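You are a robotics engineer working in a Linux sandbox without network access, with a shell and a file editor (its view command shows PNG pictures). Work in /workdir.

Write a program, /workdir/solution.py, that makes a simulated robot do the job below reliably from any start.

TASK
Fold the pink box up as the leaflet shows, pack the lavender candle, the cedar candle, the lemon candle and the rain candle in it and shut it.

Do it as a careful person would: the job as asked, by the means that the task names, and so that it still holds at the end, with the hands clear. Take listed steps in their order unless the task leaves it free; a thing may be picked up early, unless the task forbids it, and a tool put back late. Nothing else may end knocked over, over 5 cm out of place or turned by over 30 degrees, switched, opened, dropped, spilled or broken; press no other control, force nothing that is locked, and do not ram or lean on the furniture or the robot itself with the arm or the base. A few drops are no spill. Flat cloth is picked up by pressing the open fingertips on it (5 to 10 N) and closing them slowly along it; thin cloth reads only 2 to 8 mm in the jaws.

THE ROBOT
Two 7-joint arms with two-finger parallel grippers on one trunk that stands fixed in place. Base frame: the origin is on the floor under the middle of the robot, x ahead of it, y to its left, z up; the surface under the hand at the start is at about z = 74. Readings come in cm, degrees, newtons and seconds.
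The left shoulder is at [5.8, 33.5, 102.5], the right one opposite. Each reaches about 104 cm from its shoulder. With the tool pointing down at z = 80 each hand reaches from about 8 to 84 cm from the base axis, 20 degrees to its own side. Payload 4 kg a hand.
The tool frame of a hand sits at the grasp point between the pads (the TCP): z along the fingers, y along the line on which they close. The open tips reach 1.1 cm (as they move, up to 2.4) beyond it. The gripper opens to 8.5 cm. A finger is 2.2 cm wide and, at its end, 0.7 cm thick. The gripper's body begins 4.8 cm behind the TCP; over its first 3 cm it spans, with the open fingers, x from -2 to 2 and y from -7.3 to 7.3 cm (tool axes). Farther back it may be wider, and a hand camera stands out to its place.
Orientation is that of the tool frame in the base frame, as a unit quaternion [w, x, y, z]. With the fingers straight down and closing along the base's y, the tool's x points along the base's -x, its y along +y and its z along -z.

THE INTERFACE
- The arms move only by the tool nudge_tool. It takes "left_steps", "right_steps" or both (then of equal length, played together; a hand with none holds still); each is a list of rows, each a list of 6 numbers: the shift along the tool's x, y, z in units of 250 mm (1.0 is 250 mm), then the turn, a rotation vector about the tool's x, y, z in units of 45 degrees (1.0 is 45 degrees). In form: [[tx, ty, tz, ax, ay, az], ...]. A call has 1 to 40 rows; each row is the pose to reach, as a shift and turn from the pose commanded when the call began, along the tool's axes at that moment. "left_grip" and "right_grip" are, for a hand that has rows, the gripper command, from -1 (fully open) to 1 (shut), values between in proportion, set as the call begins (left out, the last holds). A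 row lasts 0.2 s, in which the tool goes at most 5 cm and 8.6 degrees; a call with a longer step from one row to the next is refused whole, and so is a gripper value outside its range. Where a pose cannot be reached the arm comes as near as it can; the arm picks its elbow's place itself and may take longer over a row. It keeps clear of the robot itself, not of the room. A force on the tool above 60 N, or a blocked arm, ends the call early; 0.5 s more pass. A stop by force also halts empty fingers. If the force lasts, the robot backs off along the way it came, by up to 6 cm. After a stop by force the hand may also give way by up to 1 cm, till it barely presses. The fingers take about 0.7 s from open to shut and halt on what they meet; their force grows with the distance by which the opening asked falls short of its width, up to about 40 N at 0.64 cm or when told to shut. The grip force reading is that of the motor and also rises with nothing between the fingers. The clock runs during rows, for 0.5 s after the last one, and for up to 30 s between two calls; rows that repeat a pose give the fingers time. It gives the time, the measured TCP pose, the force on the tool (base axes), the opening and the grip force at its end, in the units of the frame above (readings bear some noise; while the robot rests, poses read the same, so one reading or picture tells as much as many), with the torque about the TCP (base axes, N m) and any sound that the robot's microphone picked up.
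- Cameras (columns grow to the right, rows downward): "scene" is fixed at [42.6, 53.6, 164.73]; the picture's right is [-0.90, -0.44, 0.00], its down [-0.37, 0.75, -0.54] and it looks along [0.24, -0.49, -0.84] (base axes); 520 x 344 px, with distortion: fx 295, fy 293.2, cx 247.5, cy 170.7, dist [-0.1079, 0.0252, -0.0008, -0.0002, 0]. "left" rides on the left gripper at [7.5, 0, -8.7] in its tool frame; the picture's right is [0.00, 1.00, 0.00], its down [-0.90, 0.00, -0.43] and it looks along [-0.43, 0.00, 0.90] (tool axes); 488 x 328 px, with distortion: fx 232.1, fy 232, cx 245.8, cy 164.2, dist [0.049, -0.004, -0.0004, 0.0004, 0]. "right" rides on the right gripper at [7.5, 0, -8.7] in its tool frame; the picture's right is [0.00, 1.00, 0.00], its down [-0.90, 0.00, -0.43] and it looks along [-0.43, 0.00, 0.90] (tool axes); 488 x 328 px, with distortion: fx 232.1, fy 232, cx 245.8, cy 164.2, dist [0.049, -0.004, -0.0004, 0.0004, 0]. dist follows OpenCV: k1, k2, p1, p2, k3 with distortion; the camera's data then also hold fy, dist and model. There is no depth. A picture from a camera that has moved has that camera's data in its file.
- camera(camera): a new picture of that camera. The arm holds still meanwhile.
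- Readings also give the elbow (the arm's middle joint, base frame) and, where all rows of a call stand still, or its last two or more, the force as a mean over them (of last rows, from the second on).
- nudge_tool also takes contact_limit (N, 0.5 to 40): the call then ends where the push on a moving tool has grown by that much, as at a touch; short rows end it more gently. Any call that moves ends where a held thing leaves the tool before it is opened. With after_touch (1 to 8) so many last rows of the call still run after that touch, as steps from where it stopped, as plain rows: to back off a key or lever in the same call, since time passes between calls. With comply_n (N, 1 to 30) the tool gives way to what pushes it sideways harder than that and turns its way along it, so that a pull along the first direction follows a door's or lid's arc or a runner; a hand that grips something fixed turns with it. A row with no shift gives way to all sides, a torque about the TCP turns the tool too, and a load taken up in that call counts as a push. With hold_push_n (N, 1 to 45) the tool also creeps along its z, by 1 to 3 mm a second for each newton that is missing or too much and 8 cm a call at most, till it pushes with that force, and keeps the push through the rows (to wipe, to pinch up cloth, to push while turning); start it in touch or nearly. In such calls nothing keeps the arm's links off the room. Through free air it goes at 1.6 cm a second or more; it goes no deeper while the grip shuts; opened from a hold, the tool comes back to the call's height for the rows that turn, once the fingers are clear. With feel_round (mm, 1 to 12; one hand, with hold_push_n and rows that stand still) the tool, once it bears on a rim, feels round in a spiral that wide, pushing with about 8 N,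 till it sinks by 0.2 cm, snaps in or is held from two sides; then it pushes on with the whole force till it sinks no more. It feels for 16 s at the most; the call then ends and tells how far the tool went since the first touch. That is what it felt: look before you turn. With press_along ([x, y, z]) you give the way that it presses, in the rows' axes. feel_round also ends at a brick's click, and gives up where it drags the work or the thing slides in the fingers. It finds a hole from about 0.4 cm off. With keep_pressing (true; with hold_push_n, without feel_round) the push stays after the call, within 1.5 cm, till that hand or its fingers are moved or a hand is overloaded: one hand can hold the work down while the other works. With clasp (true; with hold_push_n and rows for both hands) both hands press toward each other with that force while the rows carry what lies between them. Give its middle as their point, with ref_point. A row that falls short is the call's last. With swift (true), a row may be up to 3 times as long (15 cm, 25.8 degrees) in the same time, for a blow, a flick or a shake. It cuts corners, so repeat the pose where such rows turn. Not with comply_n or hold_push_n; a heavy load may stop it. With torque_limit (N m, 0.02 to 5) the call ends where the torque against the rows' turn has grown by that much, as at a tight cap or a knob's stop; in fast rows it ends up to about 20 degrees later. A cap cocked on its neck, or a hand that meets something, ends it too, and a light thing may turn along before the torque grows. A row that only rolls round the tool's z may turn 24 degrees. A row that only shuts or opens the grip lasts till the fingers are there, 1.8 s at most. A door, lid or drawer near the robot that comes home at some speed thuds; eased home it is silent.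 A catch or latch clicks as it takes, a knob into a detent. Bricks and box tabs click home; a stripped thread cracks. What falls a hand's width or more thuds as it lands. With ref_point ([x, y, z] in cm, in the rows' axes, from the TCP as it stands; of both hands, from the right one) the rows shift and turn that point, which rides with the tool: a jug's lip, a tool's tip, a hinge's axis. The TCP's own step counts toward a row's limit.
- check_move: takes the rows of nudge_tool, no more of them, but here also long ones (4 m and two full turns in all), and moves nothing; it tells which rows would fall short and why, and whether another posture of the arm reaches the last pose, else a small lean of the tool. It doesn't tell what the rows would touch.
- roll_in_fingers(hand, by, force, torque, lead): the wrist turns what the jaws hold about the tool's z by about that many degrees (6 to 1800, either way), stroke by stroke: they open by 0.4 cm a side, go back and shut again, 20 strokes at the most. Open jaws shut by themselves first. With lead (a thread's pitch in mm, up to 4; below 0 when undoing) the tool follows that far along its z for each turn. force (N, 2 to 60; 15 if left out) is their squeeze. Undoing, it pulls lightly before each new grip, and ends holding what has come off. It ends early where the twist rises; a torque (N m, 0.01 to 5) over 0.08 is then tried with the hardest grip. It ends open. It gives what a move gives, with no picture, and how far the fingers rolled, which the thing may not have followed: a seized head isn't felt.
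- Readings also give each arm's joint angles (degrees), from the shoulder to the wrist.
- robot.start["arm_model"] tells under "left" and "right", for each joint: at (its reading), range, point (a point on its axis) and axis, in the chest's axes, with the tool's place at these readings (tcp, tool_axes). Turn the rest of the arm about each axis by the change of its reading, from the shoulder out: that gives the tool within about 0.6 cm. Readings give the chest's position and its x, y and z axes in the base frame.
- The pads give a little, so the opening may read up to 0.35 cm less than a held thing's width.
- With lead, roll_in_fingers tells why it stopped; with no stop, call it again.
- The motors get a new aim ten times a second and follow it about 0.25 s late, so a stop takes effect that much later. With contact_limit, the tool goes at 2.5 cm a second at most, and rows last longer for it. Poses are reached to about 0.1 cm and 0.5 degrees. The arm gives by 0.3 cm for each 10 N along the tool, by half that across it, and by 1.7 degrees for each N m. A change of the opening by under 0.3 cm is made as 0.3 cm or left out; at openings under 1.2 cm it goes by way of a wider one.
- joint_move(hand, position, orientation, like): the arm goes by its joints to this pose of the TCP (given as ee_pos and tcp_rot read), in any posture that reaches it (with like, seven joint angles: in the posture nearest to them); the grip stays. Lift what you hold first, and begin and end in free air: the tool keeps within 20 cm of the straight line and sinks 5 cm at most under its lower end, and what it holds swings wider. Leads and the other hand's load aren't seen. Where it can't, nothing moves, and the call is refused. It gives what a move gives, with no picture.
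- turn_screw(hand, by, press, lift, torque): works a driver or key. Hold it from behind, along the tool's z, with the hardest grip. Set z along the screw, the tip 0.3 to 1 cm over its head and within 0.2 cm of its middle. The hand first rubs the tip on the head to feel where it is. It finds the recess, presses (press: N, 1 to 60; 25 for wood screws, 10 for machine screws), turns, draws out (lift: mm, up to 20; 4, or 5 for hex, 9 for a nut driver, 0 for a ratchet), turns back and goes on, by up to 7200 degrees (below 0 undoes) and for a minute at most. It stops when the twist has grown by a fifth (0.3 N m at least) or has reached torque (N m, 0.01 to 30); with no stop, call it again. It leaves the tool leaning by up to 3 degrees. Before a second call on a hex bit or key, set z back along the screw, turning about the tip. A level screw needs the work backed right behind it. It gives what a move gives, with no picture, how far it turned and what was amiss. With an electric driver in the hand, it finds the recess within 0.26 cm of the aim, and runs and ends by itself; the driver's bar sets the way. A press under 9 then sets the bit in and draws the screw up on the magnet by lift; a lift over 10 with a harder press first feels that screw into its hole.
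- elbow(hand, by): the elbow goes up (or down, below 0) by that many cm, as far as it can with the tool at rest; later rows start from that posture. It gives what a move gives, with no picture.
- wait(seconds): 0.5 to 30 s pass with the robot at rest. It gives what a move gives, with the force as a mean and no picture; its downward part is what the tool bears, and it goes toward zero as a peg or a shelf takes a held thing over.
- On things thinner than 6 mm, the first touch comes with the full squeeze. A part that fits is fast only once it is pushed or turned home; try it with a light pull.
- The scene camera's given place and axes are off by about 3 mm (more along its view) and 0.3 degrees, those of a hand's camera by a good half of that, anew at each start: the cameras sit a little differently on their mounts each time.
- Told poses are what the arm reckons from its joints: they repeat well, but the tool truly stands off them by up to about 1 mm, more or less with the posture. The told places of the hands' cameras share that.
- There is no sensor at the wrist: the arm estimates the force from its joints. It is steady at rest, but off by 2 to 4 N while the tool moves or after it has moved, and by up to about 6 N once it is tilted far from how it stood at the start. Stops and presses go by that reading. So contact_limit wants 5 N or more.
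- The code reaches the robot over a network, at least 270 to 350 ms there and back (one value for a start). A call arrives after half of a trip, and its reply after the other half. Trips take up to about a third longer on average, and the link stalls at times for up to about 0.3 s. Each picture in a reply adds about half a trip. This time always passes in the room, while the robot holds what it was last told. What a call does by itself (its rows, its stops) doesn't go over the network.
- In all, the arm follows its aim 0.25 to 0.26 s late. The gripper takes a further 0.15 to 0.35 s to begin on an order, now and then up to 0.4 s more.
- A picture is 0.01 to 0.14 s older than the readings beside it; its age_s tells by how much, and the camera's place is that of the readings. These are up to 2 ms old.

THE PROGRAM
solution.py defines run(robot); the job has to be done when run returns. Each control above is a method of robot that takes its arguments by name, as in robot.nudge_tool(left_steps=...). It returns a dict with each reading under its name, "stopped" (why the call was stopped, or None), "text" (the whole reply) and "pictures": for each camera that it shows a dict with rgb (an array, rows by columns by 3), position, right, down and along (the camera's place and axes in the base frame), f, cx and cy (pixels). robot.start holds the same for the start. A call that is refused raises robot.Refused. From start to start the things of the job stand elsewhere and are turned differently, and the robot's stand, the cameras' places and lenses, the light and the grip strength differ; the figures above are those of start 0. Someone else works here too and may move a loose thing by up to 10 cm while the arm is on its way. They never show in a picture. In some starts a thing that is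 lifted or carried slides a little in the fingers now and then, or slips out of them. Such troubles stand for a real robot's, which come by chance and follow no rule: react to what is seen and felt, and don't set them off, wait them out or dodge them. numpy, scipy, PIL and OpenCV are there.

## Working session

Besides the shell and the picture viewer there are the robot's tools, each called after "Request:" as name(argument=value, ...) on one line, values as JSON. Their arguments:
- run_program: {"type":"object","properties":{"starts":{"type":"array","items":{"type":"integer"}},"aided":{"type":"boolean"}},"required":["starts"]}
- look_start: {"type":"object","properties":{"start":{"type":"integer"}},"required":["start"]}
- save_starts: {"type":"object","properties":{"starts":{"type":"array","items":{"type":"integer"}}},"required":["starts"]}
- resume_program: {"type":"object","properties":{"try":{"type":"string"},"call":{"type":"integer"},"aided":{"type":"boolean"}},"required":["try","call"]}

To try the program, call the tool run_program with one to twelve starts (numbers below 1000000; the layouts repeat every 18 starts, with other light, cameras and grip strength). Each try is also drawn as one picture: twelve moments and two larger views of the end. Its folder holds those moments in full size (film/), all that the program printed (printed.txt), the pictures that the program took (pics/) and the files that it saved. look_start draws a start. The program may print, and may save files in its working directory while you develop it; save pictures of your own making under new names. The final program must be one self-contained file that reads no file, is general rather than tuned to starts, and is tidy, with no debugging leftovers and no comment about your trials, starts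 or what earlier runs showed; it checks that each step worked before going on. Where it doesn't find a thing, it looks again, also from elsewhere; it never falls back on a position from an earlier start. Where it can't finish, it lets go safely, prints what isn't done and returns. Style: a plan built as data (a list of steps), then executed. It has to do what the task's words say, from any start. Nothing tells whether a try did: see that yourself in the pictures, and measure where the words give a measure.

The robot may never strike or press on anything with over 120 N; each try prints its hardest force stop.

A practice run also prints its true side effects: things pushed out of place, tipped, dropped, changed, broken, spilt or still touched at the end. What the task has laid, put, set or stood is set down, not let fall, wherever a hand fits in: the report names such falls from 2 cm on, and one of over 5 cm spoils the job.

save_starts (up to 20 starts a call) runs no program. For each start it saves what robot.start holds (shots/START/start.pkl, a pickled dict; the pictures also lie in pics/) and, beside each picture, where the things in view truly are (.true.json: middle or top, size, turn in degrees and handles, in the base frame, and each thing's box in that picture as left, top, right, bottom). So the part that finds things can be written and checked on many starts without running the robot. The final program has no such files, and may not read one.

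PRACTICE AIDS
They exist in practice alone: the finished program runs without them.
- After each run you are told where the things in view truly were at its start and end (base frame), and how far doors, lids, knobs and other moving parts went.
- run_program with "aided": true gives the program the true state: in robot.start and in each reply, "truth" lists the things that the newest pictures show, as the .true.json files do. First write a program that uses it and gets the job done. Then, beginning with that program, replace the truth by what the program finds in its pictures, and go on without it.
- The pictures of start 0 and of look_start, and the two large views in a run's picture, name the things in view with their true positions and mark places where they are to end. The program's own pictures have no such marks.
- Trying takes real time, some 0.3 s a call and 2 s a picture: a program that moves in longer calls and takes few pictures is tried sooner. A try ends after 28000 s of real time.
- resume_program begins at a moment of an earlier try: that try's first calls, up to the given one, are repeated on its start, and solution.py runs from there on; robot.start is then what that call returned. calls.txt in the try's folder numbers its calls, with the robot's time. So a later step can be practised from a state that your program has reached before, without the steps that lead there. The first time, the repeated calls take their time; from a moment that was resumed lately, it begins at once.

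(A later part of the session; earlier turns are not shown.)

```bash
cd /workdir; ls; wc -l src/*; cat src/4_job.py
```

```text
my
pics
runs
shots
solution.py
src
start0
  167 src/1_model.py
  306 src/2_vision.py
  197 src/3_hands.py
  596 src/4_job.py
 1266 total


# ---------------------------------------------------------------- the job

STATION_Y, STATION_INSET = 0.0, 3.8
WORK_ROOM = [(25, -40, 25), (10, 0, 36), (4, -56, 0)]
GRASP_HEIGHT = 2.6
SLOT = 3.2

Pair = namedtuple('Pair', 'name hand y hinge length')
SIDES = Pair(side_name, 'left', 0.0, 8.15, 5.15)
WINGS = Pair(wing_name, 'right', -23.0, 7.75, 4.25)


class GiveUp(Exception):
    """A step that could not be done in all its tries."""


class Job:
    """What is known of the scene, and the actions that the plan is made of."""

    def __init__(self, robot):
        self.hands = Hands(robot)
        self.first_views = [View(robot.start['pictures'][hand], self.hands.mounts[hand]) for hand in HANDS]
        self.box = place_roughly(self.first_views, Box(65, 0, 0), range(-40, 41, 4))
        self.edge = None
        self.overview = []
        self.candles = {}
        self.peaks = {}
        self.carrying = None

    # ------------------------------------------------------------ running the plan

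    def achieve(self, step):
        """Act and look in turn until the step's check holds."""
        for _ in range(step.tries):
            if step.check(self, 0):
                return
            for need in step.needs:
                self.achieve(need)
            try:
                step.action(self)
            except Trouble as trouble:
                print(f'{step.goal}: {trouble}')
                self.back_off()
            self.observe(step.folds)
        if not step.check(self, 1):
            raise GiveUp(step.goal)

    def back_off(self):
        """Set down whatever is held, then draw both hands back along their fingers and up."""
        hands = self.hands
        if self.carrying:
            self.set_down()
        for hand in sorted(HANDS, key=lambda hand: hands.force(hand)[2]):
            pose = hands.aim[hand]
            back = shifted(pose, -4 * pose.axes[:, 2])
            try:
                hands.move({hand: [back, shifted(back, Z * max(0, TABLE + 16 - back.position[2]))]}, pace=1.5)
            except Trouble as trouble:
                print(f'backing off: {trouble}')

    # ------------------------------------------------------------ looking

    def standby(self, hand, shift=(0, 0, 0)):
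        """A pose above the box from which the hand's camera sees its half of it; the two stand apart in x and in y."""
        top = max((PANELS[name].corners @ axes.T + origin)[:, 2].max() for name, (axes, origin) in self.box.frames().items())
        ahead, lean = (4, 0) if hand == 'left' else (-3, -12)
        x, y = self.box.x + ahead, self.box.y - 6 + 14 * OUTWARD[hand]
        axes = tool(x=lean - 2 * max(0, x - 64), y=10 * OUTWARD[hand])
        return Pose(np.array([min(x, 64), y, max(TABLE + 23, top + 9)]) + shift, axes)

    def look_from(self, poses):
        self.hands.move({hand: self.hands.rolled(hand, pose) for hand, pose in poses.items()})
        for hand in poses:
            if self.hands.width(hand) > 0.5:
                self.hands.grip(hand, 0)
        self.hands.settle()
        return [self.hands.look(hand) for hand in poses]

    def observe(self, expected):
        """Fit the box and the candles to new pictures, from other places too if the first do not bear the fit out."""
        for shift in ((0, 0, 0), (-5, 5, 3), (0, -6, 4), (-9, 0, 6)):
            views = self.look_from({hand: self.standby(hand, shift) for hand in HANDS})
            box = fit_box(views, self.box, expected)
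            if borne_out(views, box) > 0.5:
                self.box = box
                self.note_candles(views)
                return views
        raise GiveUp('find the box')

    def note_candles(self, views):
        for name in CANDLE_HUES:
            spot = find_candle(views, name)
            if spot is not None:
                self.candles[name] = spot

    def search_table(self):
        """Look over both sides of the table until every candle is found."""
        for x, y, lean in ((68, 36, -26), (56, 36, -4), (66, 18, -26), (58, 48, -12)):
            views = self.look_from({hand: Pose(np.array([x, y * OUTWARD[hand], TABLE + 24]), tool(x=lean)) for hand in HANDS})
            self.overview += views
            self.note_candles(views)
            if len(self.candles) == len(CANDLE_HUES) and x < 60:
                return

    def survey(self):
        """Find the blank, the candles and the table's edge, and learn how the cameras sit on their mounts."""
        self.overview = self.observe({})
        self.search_table()
        views = [view for view in self.first_views + self.overview
                 if np.divide(*np.add(support([view], self.box, PANELS, reach=4), (0, 1))) > 0.6]
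        self.box = refine(views, self.box, {}, mounts=list(self.hands.mounts.values()), reaches=(5, 3, 2, 2))
        self.note_candles(self.overview)
        self.edge = find_edge(self.overview)

    def surveyed(self, _):
        return self.edge is not None and len(self.candles) == len(CANDLE_HUES)

    # ------------------------------------------------------------ the work place

    def inset(self, y):
        """How far inside the table's edge the box's middle line runs at this place along it."""
        point = self.box.at((0, y, 0))
        return point[0] - self.edge @ (1, point[1])

    def station(self):
        """The place at which the blank's near side overhangs the edge."""
        return Box(self.edge @ (1, STATION_Y) + STATION_INSET, STATION_Y, -np.degrees(self.edge[1]), self.box.folds)

    def at_station(self, lenient, within=0.9):
        astray = max(abs(self.inset(y) - STATION_INSET) for y in (12, -32))
        return astray < within + 0.3 * lenient and abs(self.box.y - STATION_Y) < 3

    def in_the_way(self, spot, margin=0.0):
        """Whether a candle here would be met by the blank on its way to the station or by the hands at work there."""
        station = self.station()
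        x, y, _ = station.local(spot)
        if any(x < far + margin and low - margin < y < high + margin for far, low, high in WORK_ROOM):
            return True
        corners = np.vstack([panel.corners for panel in PANELS.values()])
        swept = cv2.convexHull(np.float32([box.at(corners)[:, :2] for box in (self.box, station)]).reshape(-1, 2))
        return cv2.pointPolygonTest(swept, (float(spot[0]), float(spot[1])), True) > -5 - margin

    def to_clear(self):
        return [name for name, spot in self.candles.items() if self.in_the_way(spot)]

    def drag_to_station(self):
        """Slide the blank under two fingertips, each a little too far, since it lags behind them."""
        box, goal = self.box, self.station()
        goal = goal.moved(0, np.clip(box.y - goal.y, -1, 1), 0)
        down, pressed, dragged = {}, {}, {}
        for hand, spot, lean in (('left', (0, 0), tool(y=5)), ('right', (0, -24), tool(y=-10))):
            start, end = (fingertip(place, (*spot, CARD - 0.6), lean) for place in (box, goal))
            way = end.position - start.position
            length = np.linalg.norm(way)
            down[hand] = [shifted(start, 10 * Z), shifted(start, 1.3 * Z)]
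            pressed[hand], dragged[hand] = [start], [shifted(end, unit(way) * min(1.5 * length, 0.65 + 0.12 * length, 1.8))]
        self.hands.move(down)
        self.hands.move(pressed, pace=0.3)
        self.hands.move(dragged, pace=0.5, spin=1)
        self.hands.move({hand: [shifted(self.hands.aim[hand], 10 * Z)] for hand in HANDS})
        self.box = goal

    # ------------------------------------------------------------ folding

    def peak(self, crease, usual, wanted, most):
        """How far to bend a crease: as usual at first, and then further by about twice what it fell short."""
        last = self.peaks.get(crease)
        self.peaks[crease] = usual if last is None else min(most, last + np.clip(2 * (wanted - self.box[crease]), 4, 20))
        return self.peaks[crease]

    def hold(self, hand, spot, lean, ready=None):
        """Press the card down with one hand, after bringing the other to its ready pose alongside."""
        hands, box = self.hands, self.box
        ways = {hand: hands.rolled(hand, fingertip(box, (*spot, 11), lean))}
        if ready:
            ways[OTHER[hand]] = hands.rolled(OTHER[hand], ready)
        hands.move(ways)
        self.press(hand, spot, lean)

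    def press(self, hand, spot, lean):
        touching = CARD + abs(lean[2]) @ (1.1, 0.72, 0)
        self.hands.move({hand: [fingertip(self.box, (*spot, touching + 0.7), lean)]})
        self.hands.move({hand: [fingertip(self.box, (*spot, touching - 1.2), lean)]}, pace=0.3)
        if self.hands.force(hand)[2] < 5:
            raise Trouble('the holding hand does not bear on the card')

    def crease(self, holder, spot, lean, approach, stroke, leave, pace=0.7):
        """While one hand holds the card, the other comes up, makes its stroke, takes it back and leaves."""
        hands, worker = self.hands, OTHER[holder]
        self.hold(holder, spot, lean, ready=approach[0])
        hands.move({worker: approach[1:]}, pace=2.5)
        hands.move({worker: stroke}, pace=pace)
        hands.move({worker: leave}, pace=1.5)
        hands.lift(holder, 11)

    def kink_far(self, pair):
        """Tip the blank up about a far crease while the panel beyond it is held, so that this comes to stand off the table."""
        box, out = self.box, OUTWARD[pair.hand]
        y, lean, width = pair.y - 2 * out, tool(x=-40, y=-12 * out), 2 * pair.hinge + pair.length
        top = self.peak(pair.name(FAR) + ' kink', 65, 90, 80)
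        stroke = [behind_panel(box, (pair.hinge, y), -X, width, a, lean, 1.8) for a in np.linspace(-5, top, 15)]
        edge = pair.hinge - width
        approach = [fingertip(box, (edge + dx, y, z), lean) for dx, z in ((-5, 9), (-4.7, -2), (-0.2, -2))]
        self.crease(pair.hand, (pair.hinge + 2.45, pair.y + 1.5 * out), tool(x=3, y=25 * out),
                    approach, stroke, stroke[::-1] + approach[::-1], pace=1.5)

    def fold_near(self, pair, usual, wanted):
        """Fold an overhanging panel up and over from below."""
        box, out, name = self.box, OUTWARD[pair.hand], pair.name(NEAR)
        y, first = pair.y - 1.5 * out, max(-10, box[name] - 25)
        angles = np.linspace(first, self.peak(name, usual, wanted, 172), 18)
        stroke = [behind_panel(box, (-pair.hinge, y), -X, pair.length, a, tool(x=-40 + 0.4 * max(0, a - 80), y=-12 * out))
                  for a in angles]
        beside = shifted(stroke[0], -3.5 * box.axes[:, 0])
        away = [fingertip(box, (-13, y, z), tool(x=-30, y=-12 * out)) for z in (5, 11)]
        self.crease(pair.hand, (2.5, pair.y + 4.3 * out), tool(y=30 * out), [shifted(beside, 11 * Z), beside], stroke,
                    [pose for pose, a in zip(stroke, angles) if a > 70][::-1] + away)

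    def fold_far(self, pair, usual, wanted):
        """Fold a kinked panel up and over, with the fingertips coming along the table."""
        box, out, name = self.box, OUTWARD[pair.hand], pair.name(FAR)
        y, lean = pair.y + 2 * out, tool(x=3, y=20 * out)
        angles = np.linspace(max(10, box[name] - 25), self.peak(name, usual, wanted, 172), 17)
        stroke = [behind_panel(box, (pair.hinge, y), X, pair.length, a, lean, lowest=0.4) for a in angles]
        beside = shifted(stroke[0], 1.5 * box.axes[:, 0])
        self.crease(OTHER[pair.hand], (-1.5, pair.y - 4.3 * out), tool(y=-28 * out), [shifted(beside, 10 * Z), beside], stroke,
                    [pose for pose, a in zip(stroke, angles) if a > 65][::-1] + [fingertip(box, (12.5, y, 10), lean)])

    def fold_ears(self, end, wanted):
        """Sweep each ear inward with the back of one finger, then pinch it against its side wall."""
        hands, box = self.hands, self.box
        worker = 'left' if end > 0 else 'right'
        lean = tool(y=8 * end, roll=90)

        def jaws(side, inside, beyond, width=5.3, z=2.7):
            return fingertip(box, (side * (8.15 - inside + width / 2), end * (9.45 + beyond), z), lean, width)

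        sides = [side for side in (FAR, NEAR) if box[ear_name(side, end)] < wanted]
        for side in sides:
            sweep = [(-5.8, 2.0), (-3.2, 3.2), (-0.1, 3.3), (2.0, 2.4), (3.4, 0.4), (3.65, -3)]
            if box[ear_name(side, end)] > 65:
                sweep = sweep[3:]
            ready = jaws(side, *sweep[0], z=10)
            if side == sides[0]:
                self.hold(OTHER[worker], (0, -2.8 * end), tool(y=-22 if end > 0 else 30), ready)
            hands.move({worker: [ready, jaws(side, *sweep[0])]}, grips={worker: 5.3})
            hands.move({worker: [jaws(side, *place) for place in sweep]}, pace=0.7)
            last = 4.7 * sin(self.peak(ear_name(side, end), 166, wanted, 172))
            for inside, beyond, width in ((2.7, -4, 3.2), (last, -4.6, last + 0.3)):
                hands.move({worker: [jaws(side, inside, beyond, width)]}, pace=0.3, grips={worker: width})
            hands.move({worker: [jaws(side, 2.7, -4, 3.2)]}, pace=0.3, grips={worker: 4.2})
            hands.move({worker: [jaws(side, 3.4, -2, 4.2), jaws(side, 3.0, 1.2, 4.2), jaws(side, 3.0, 1.2, 4.2, z=10)]}, pace=1.2)
        hands.lift(OTHER[worker], 11)

    def crease_inner_wall(self):
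        """Break in the two close creases over which the front wall is to roll, the outer one first."""
        hands, box = self.hands, self.box
        lean, holding = tool(x=-8, y=45), tool(y=-42)

        def stroke(first, last):
            angles = np.linspace(first, last, abs(last - first) // 10 + 1)
            return [behind_panel(box, (np.interp(a, (50, 90), (-7.2, -1)), 14.43), Y, 5.0, a, lean, 1.3) for a in angles]

        light, full = stroke(-10, 36), stroke(-10, 140)
        beside = shifted(light[0], 3 * box.axes[:, 1])
        self.hold('right', (0, 14.75), holding, ready=shifted(beside, 11 * Z))
        hands.move({'left': [beside, light[0]]}, pace=2.5)
        hands.move({'left': light}, pace=0.8)
        hands.move({'left': light[::-1]}, pace=1.5)
        hands.move({'right': [fingertip(box, (0, 14.4, 2), holding)]}, pace=1)
        self.press('right', (0, 11), holding)
        hands.move({'left': full}, pace=0.8)
        hands.move({'left': stroke(130, 70) + [fingertip(box, (-7.2, 21, z), lean) for z in (4, 11)]}, pace=2)
        hands.lift('right', 11)

    def lift_front_wall(self):
        box, lean = self.box, tool(x=-8, y=45)
        top = self.peak('front wall', 70, 35, 85)
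        stroke = [behind_panel(box, (-7.2, 8.65), Y, 5.9, a, lean, 1.5) for a in np.linspace(-10, top, 9)]
        beside = fingertip(box, (-7.2, 21, -2), lean)
        self.crease('right', (0, -4), tool(y=-30), [shifted(beside, 13 * Z), beside, stroke[0]], stroke,
                    stroke[:4:-1] + [fingertip(box, (-7.2, 19, z), lean) for z in (2, 11)], pace=1)

    def roll_front_wall(self):
< truncated lines 300-340 >
...+ box['inner wall'] > 260 - 3 * lenient

    def fold_flap(self):
        """Crease the flap only lightly: its spring against the front wall is what keeps the lid shut."""
        box, lean = self.box, tool(x=-8, y=-45)
        x = -self.inset(-33) - 1.6
        top = self.peak('flap', 100, 53, 125)
        stroke = [behind_panel(box, (x, -30.1), -Y, 4.35, a, lean, 1.3) for a in np.linspace(-10, top, 12)]
        beside = shifted(stroke[0], -3 * box.axes[:, 1])
        self.crease('left', (0, -21), tool(y=22), [shifted(beside, 12 * Z), beside], stroke,
                    stroke[:3:-1] + [fingertip(box, (x, -38, z), lean) for z in (3, 11)])

    def fold_back_wall(self):
        """Raise the back wall, with the lid on it, from beneath its overhanging end."""
        hands, box = self.hands, self.box
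        lean = tool(x=-40, y=8, roll=180)

        def under(angle, clear=0.0, x=-6.9):
            along, face = Z * sin(angle) - Y * cos(angle), Y * sin(angle) + Z * cos(angle)
            depth = CARD / 2 + clear + np.interp(angle, (45, 90), (1.7, 1.0))
            return fingertip(box, np.array([x, -8.65, CARD / 2]) + 4 * along - depth * face, lean)

        stroke = [under(a) for a in np.linspace(0, self.peak('back wall', 90, 30, 100), 10)]
        rolling = [Pose(box.at((-10, -24, 24)), tool(x=-15, roll=roll)) for roll in (90, 180)]
        hands.move({'right': rolling})
        self.crease('left', (0, -2), tool(y=12), [fingertip(box, (-13, -12.6, 10), lean), under(0, 0.5, -11), under(0, 0.5)], stroke,
                    stroke[:2:-1] + [under(25, 0.5), under(25, 0.5, -12), fingertip(box, (-14, -14, 12), lean)], pace=0.8)
        hands.move({'right': rolling[::-1]})

    def push_back(self):
        """Push the tray wholly onto the table with the open fingertips."""
        hands, box, station = self.hands, self.box, self.station()
        goal = Box(station.x - STATION_INSET + 10.3, box.y, station.yaw, box.folds)

        def tips(place, x, z):
            return fingertip(place, (x, -2, z), tool(), OPEN)

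        hands.move({'left': [tips(box, -11.5, 12)], 'right': [self.standby('right', (0, -12, 0))]}, grips={'left': OPEN})
        hands.move({'left': [tips(box, -11.5, 2.5), tips(box, -9.6, 2.5)]}, pace=2)
        hands.move({'left': [tips(goal, -9.4, 2.5)]}, pace=1, spin=2)
        hands.move({'left': [tips(goal, -11.5, 2.5), tips(goal, -11.5, 14)]})
        self.box = goal

    # ------------------------------------------------------------ the candles

    def grasp(self, name):
        """The hand and the pose for a candle: jaws clear of its neighbours, leaned only as far as the reach asks."""
        spot = self.candles[name]
        hand = 'left' if spot[1] > self.box.y - 6 else 'right'
        others = np.array([other - spot for key, other in self.candles.items() if key != name])
        options = []
        for roll in range(-90, 91, 15):
            for lean in range(0, 31, 3):
                pose = Pose(spot + Z * GRASP_HEIGHT, turn(Z, roll) @ tool(x=-lean))
                if self.hands.reaches(hand, shifted(pose, 8 * Z)):
                    fingers = np.outer(np.linspace(-5, 5, 11), pose.axes[:, 1])
                    room = np.linalg.norm(others[:, None] - fingers, axis=2).min(initial=6.5)
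                    options.append((10 * room - lean - abs(roll) / 15, pose))
                    break
        if not options:
            raise Trouble(f'the {name} candle is out of reach')
        return hand, max(options, key=lambda option: option[0])[1]

    def pick_up(self, name):
        """Hover over a candle, look at it once more and take it; returns the hand and the pose in which it was taken."""
        hands = self.hands
        for _ in range(3):
            hand, pose = self.grasp(name)
            high = Pose(np.array([min(pose.position[0], 66), pose.position[1], hands.aim[hand].position[2]]), pose.axes)
            aside = self.standby(OTHER[hand], (-2, 18 * OUTWARD[OTHER[hand]], 0))
            hands.move({hand: [high, shifted(pose, 8 * Z)], OTHER[hand]: [aside]}, grips={hand: 7.8})
            hands.settle()
            spot = find_candle([hands.look(hand)], name)
            last = self.candles.pop(name)
            if spot is None:
                hands.move({hand: [high]})
                self.search_table()
                raise Trouble(f'the {name} candle was not where it had been')
            self.candles[name] = spot
            if np.linalg.norm(spot - last) < 2:
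                break
            hands.move({hand: [high]})
        pose = Pose(spot + Z * GRASP_HEIGHT, pose.axes)
        hands.move({hand: [shifted(pose, 4.5 * Z)]})
        if hands.move({hand: [pose]}, pace=0.5, touch=10):
            raise Trouble(f'the fingers met something beside the {name} candle')
        hands.grip(hand, 4.6)
        if not 4.75 < hands.width(hand) < 5.4:
            hands.grip(hand, 7.8)
            raise Trouble(f'the {name} candle is not in the jaws')
        self.carrying = (name, hand)
        return hand, pose

    def carry(self, way, pace=3.0):
        name, hand = self.carrying
        self.hands.move({hand: way}, pace=pace, loaded=True)
        if self.hands.width(hand) < 4.75:
            raise Trouble(f'the {name} candle slipped out')

    def set_down(self, floor=0.0, opening=7.0):
        """Lower the held candle until it stands, and let go of it."""
        (name, hand), self.carrying = self.carrying, None
        hands = self.hands
        pose = hands.aim[hand]
        if hands.width(hand) > 4.75:
            hands.move({hand: [shifted(pose, Z * (TABLE + floor + GRASP_HEIGHT - 0.1 - pose.position[2]))]}, pace=0.3, touch=7)
        hands.grip(hand, opening)
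        self.candles[name] = np.r_[pose.position[:2], TABLE]

    def park(self, name):
        """Stand a candle on the nearest bare spot that is out of the way and in easy reach."""
        start = self.candles[name]
        hand, pose = self.grasp(name)
        others = [spot for key, spot in self.candles.items() if key != name]
        spots = ground(np.arange(self.edge[0] + 6, 80, 1.5), np.arange(20, 51, 1.5) * OUTWARD[hand], TABLE).reshape(-1, 3)
        for spot in sorted(spots, key=lambda spot: np.linalg.norm(spot - start)):
            if (all(np.linalg.norm(spot - other) > 9.5 for other in others) and not self.in_the_way(spot, 1.5)
                    and self.hands.reaches(hand, Pose(spot + 13 * Z, tool())) and is_bare(self.overview, spot)):
                break
        else:
            raise Trouble(f'there is no free spot for the {name} candle')
        hand, pose = self.pick_up(name)
        over = Pose(spot + Z * (GRASP_HEIGHT + 4.3), pose.axes)
        self.carry([shifted(pose, 4.3 * Z), over, shifted(over, -3 * Z)])
        self.set_down()
        self.hands.lift(hand, 12)

    def clear_work_room(self):
        self.park(self.to_clear()[0])

    def packed(self, name):
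        return name in self.candles and max(abs(self.box.local(self.candles[name])[:2])) < 5.8

    def pack(self, name):
        """Stand a candle in a free corner of the tray; one that is too far off to take upright is fetched nearer first."""
        if name not in self.candles:
            return self.search_table()
        hand, pose = self.grasp(name)
        if pose.axes[2, 2] > -cos(4):
            return self.park(name)
        hand, pose = self.pick_up(name)
        box, out = self.box, OUTWARD[hand]
        inside = [box.local(self.candles[key])[:2] for key in self.candles if self.packed(key)]
        corners = [np.array([x, y * out]) * SLOT for y in (1, -1) for x in (1, -1)]
        slot = max(corners, key=lambda corner: min([4.5] + [np.linalg.norm(corner - other) for other in inside]))
        axes = box.axes @ tool(roll=45 * np.sign(slot[0] * slot[1]))
        behind_lid = box.local(pose.position)[1] < -8
        height = 19.5 if behind_lid else 10.5
        way_in = [Pose(box.at((slot[0], slot[1] - 8 * behind_lid, height)), axes), Pose(box.at((*slot, 10.5)), axes)]
        self.carry([shifted(pose, Z * (height - GRASP_HEIGHT)), *way_in])
        self.carry([Pose(box.at((*slot, 7)), axes)], pace=1.5)
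        self.set_down(floor=CARD, opening=6.0)
        self.hands.move({hand: way_in[::-1]}, pace=3)
        del self.candles[name]

    # ------------------------------------------------------------ shutting

    def straddle(self, wall, lean, back=0.0):
        """The right hand's pose with the lower of its open fingers behind the back wall and the upper behind the lid."""
        along, face = Z * sin(wall) - Y * cos(wall), Y * sin(wall) + Z * cos(wall)
        point = np.array([0, -8.65 - back, CARD / 2]) + 3.95 * along - CARD / 2 * face
        return fingertip(self.box, point, tool(y=-lean), OPEN, OPEN / 2)

    def corner(self, y, z):
        """The left hand's pose with the lower corner of its shut fingers at this place on the box's middle plane."""
        return fingertip(self.box, (0, y, z), tool(y=45), 0, 0.72)

    def shut(self):
        """Back the front wall with one hand, slip the other under the lid and tip that over."""
        hands, box = self.hands, self.box
        behind = [fingertip(box, (0, -38, 22), tool(y=-40)), fingertip(box, (0, -35, 10), tool(y=-70)), self.straddle(45, 70, 22)]
        hands.move({'left': [self.corner(13, 12)], 'right': behind[:1]})
        hands.move({'left': [self.corner(11, 4.4)], 'right': behind[1:]})
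        hands.move({'left': [self.corner(8.6, 4.4)]}, pace=0.7)
        try:
            self.tip_lid_over()
        except Trouble:
            hands.move({'left': [self.corner(24, 16)]}, pace=1.5)
            hands.move({'right': [self.straddle(45, 70, 10), self.straddle(45, 70, 22)]}, pace=1, spin=3)
            raise
        off = shifted(hands.aim['right'], box.axes @ (0, -1, 0.5))
        hands.move({'right': [off, shifted(off, box.axes @ (0, -1, 8))]}, pace=0.7)

    def tip_lid_over(self):
        """Stand the back wall up and turn the lid down with the upper finger, while the other hand steers the flap in."""
        hands, corner, straddle = self.hands, self.corner, self.straddle

        def steer(radius, angle):
            return corner(radius * cos(angle) - 8.65, radius * sin(angle) + 5.28)

        for back, width in ((15.5, 0), (0, OPEN)):
            hands.grip('right', width)
            if hands.move({'right': [straddle(45, 70, back)]}, pace=0.5, touch=15):
                raise Trouble('the lid does not give way')
        hands.move({'right': [straddle(70, 70), straddle(88, 62), straddle(90, 50), straddle(90, 38)]}, pace=0.7, spin=3)
        hands.move({'left': [corner(12, 4.4), steer(22, 15), steer(20.5, 24)]}, pace=1.5)
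        hands.move({'left': [steer(18.5, 24), steer(17, 22.5), steer(15.3, 20)]}, pace=0.6)
        hands.move({'left': [steer(15.3, 14), steer(15.3, 8)], 'right': [straddle(90, 31), straddle(90, 25)]}, pace=0.4, spin=1.6)
        hands.move({'left': [steer(15.5, 5.5), steer(16.1, 5.5)], 'right': [straddle(90, 21), straddle(90, 18)]}, pace=0.2, spin=1)
        hands.move({'left': [corner(10.5, 7), corner(12, 12)]}, pace=1)
        if hands.force('right')[2] > 9:
            raise Trouble('the lid is caught on the way down')
        hands.move({'right': [straddle(90, 9)]}, spin=1.5)

    def is_shut(self, lenient):
        box = self.box
        return box['back wall'] > 80 and box['back wall'] + box['lid'] > 177 - lenient


# ---------------------------------------------------------------- the plan

Step = namedtuple('Step', 'goal action check folds needs tries', defaults=({}, (), 3))


def folding(goal, action, folds, needs=()):
    """A step that is done once its creases rest at no less than the first of their two angles; the second is usual."""
    def check(job, lenient):
        return all(job.box[name] >= least * (1 - 0.07 * lenient) for name, (least, _) in folds.items())

    return Step(goal, action, check, {name: usual for name, (_, usual) in folds.items()}, needs)


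def packing(name):
    return Step(f'pack the {name} candle', lambda job: job.pack(name), lambda job, _: job.packed(name), tries=6)


CLEAR = Step('move the candles out of the way', Job.clear_work_room, lambda job, _: not job.to_clear(), tries=9)
PLACE = Step('drag the blank to the edge', Job.drag_to_station, Job.at_station, needs=(CLEAR,), tries=6)
PLACE_CLOSELY = PLACE._replace(check=lambda job, lenient: job.at_station(lenient, within=0.55))
AT_EDGE = (CLEAR, PLACE)
ROLL = Step('roll the front wall over the ears', Job.roll_front_wall, Job.rolled_over,
            {'front wall': 90, 'wall top': 75, 'inner wall': 103}, (CLEAR,))

PLAN = [
    Step('find the blank, the candles and the edge of the table', Job.survey, Job.surveyed),
    folding('kink the far side', lambda job: job.kink_far(SIDES), {'far side': (14, 22)}, AT_EDGE),
    folding('fold up the near side', lambda job: job.fold_near(SIDES, 166, 85),
            {'near side': (82, 84), 'near front ear': (-90, 0), 'near back ear': (-90, 0)}, AT_EDGE),
    folding('fold up the far side', lambda job: job.fold_far(SIDES, 172, 85),
            {'far side': (82, 84), 'far front ear': (-90, 0), 'far back ear': (-90, 0)}, AT_EDGE),
    folding('turn in the back ears', lambda job: job.fold_ears(-1, 85),
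            {'far back ear': (85, 90), 'near back ear': (85, 90)}, (CLEAR,)),
    folding('turn in the front ears', lambda job: job.fold_ears(1, 82),
            {'far front ear': (82, 90), 'near front ear': (82, 90)}, (CLEAR,)),
    Step('crease the inner wall', Job.crease_inner_wall, lambda job, _: job.box['wall top'] + job.box['inner wall'] > 55,
         {'wall top': 50, 'inner wall': 22}, AT_EDGE),
    folding('lift the front wall', Job.lift_front_wall, {'front wall': (25, 34)}, AT_EDGE),
    ROLL,
    Step('press the tabs home', Job.lock_front_wall, Job.tabs_home, {'wall top': 90, 'inner wall': 90}, (ROLL,)),
    folding('kink the far wing', lambda job: job.kink_far(WINGS), {'far wing': (14, 22)}, AT_EDGE),
    folding('fold up the near wing', lambda job: job.fold_near(WINGS, 172, 93), {'near wing': (89, 93)}, AT_EDGE),
    folding('fold up the far wing', lambda job: job.fold_far(WINGS, 170, 93), {'far wing': (89, 93)}, AT_EDGE),
    folding('crease the flap', Job.fold_flap, {'flap': (42, 53)}, (CLEAR, PLACE_CLOSELY)),
    folding('raise the back wall', Job.fold_back_wall, {'back wall': (22, 30)}, AT_EDGE),
    Step('push the tray back onto the table', Job.push_back, lambda job, _: job.inset(0) > 9),
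    *map(packing, CANDLE_HUES),
    Step('shut the lid', Job.shut, Job.is_shut, {'back wall': 88, 'lid': 92, 'flap': 88}),
]


def run(robot):
    job = Job(robot)
    for number, step in enumerate(PLAN):
        try:
            job.achieve(step)
        except (GiveUp, Trouble) as failure:
            job.back_off()
            print(f'Stopped at: {failure}. Not done: ' + '; '.join(later.goal for later in PLAN[number:]) + '.')
            return
    print('The box is folded, packed and shut.')
```

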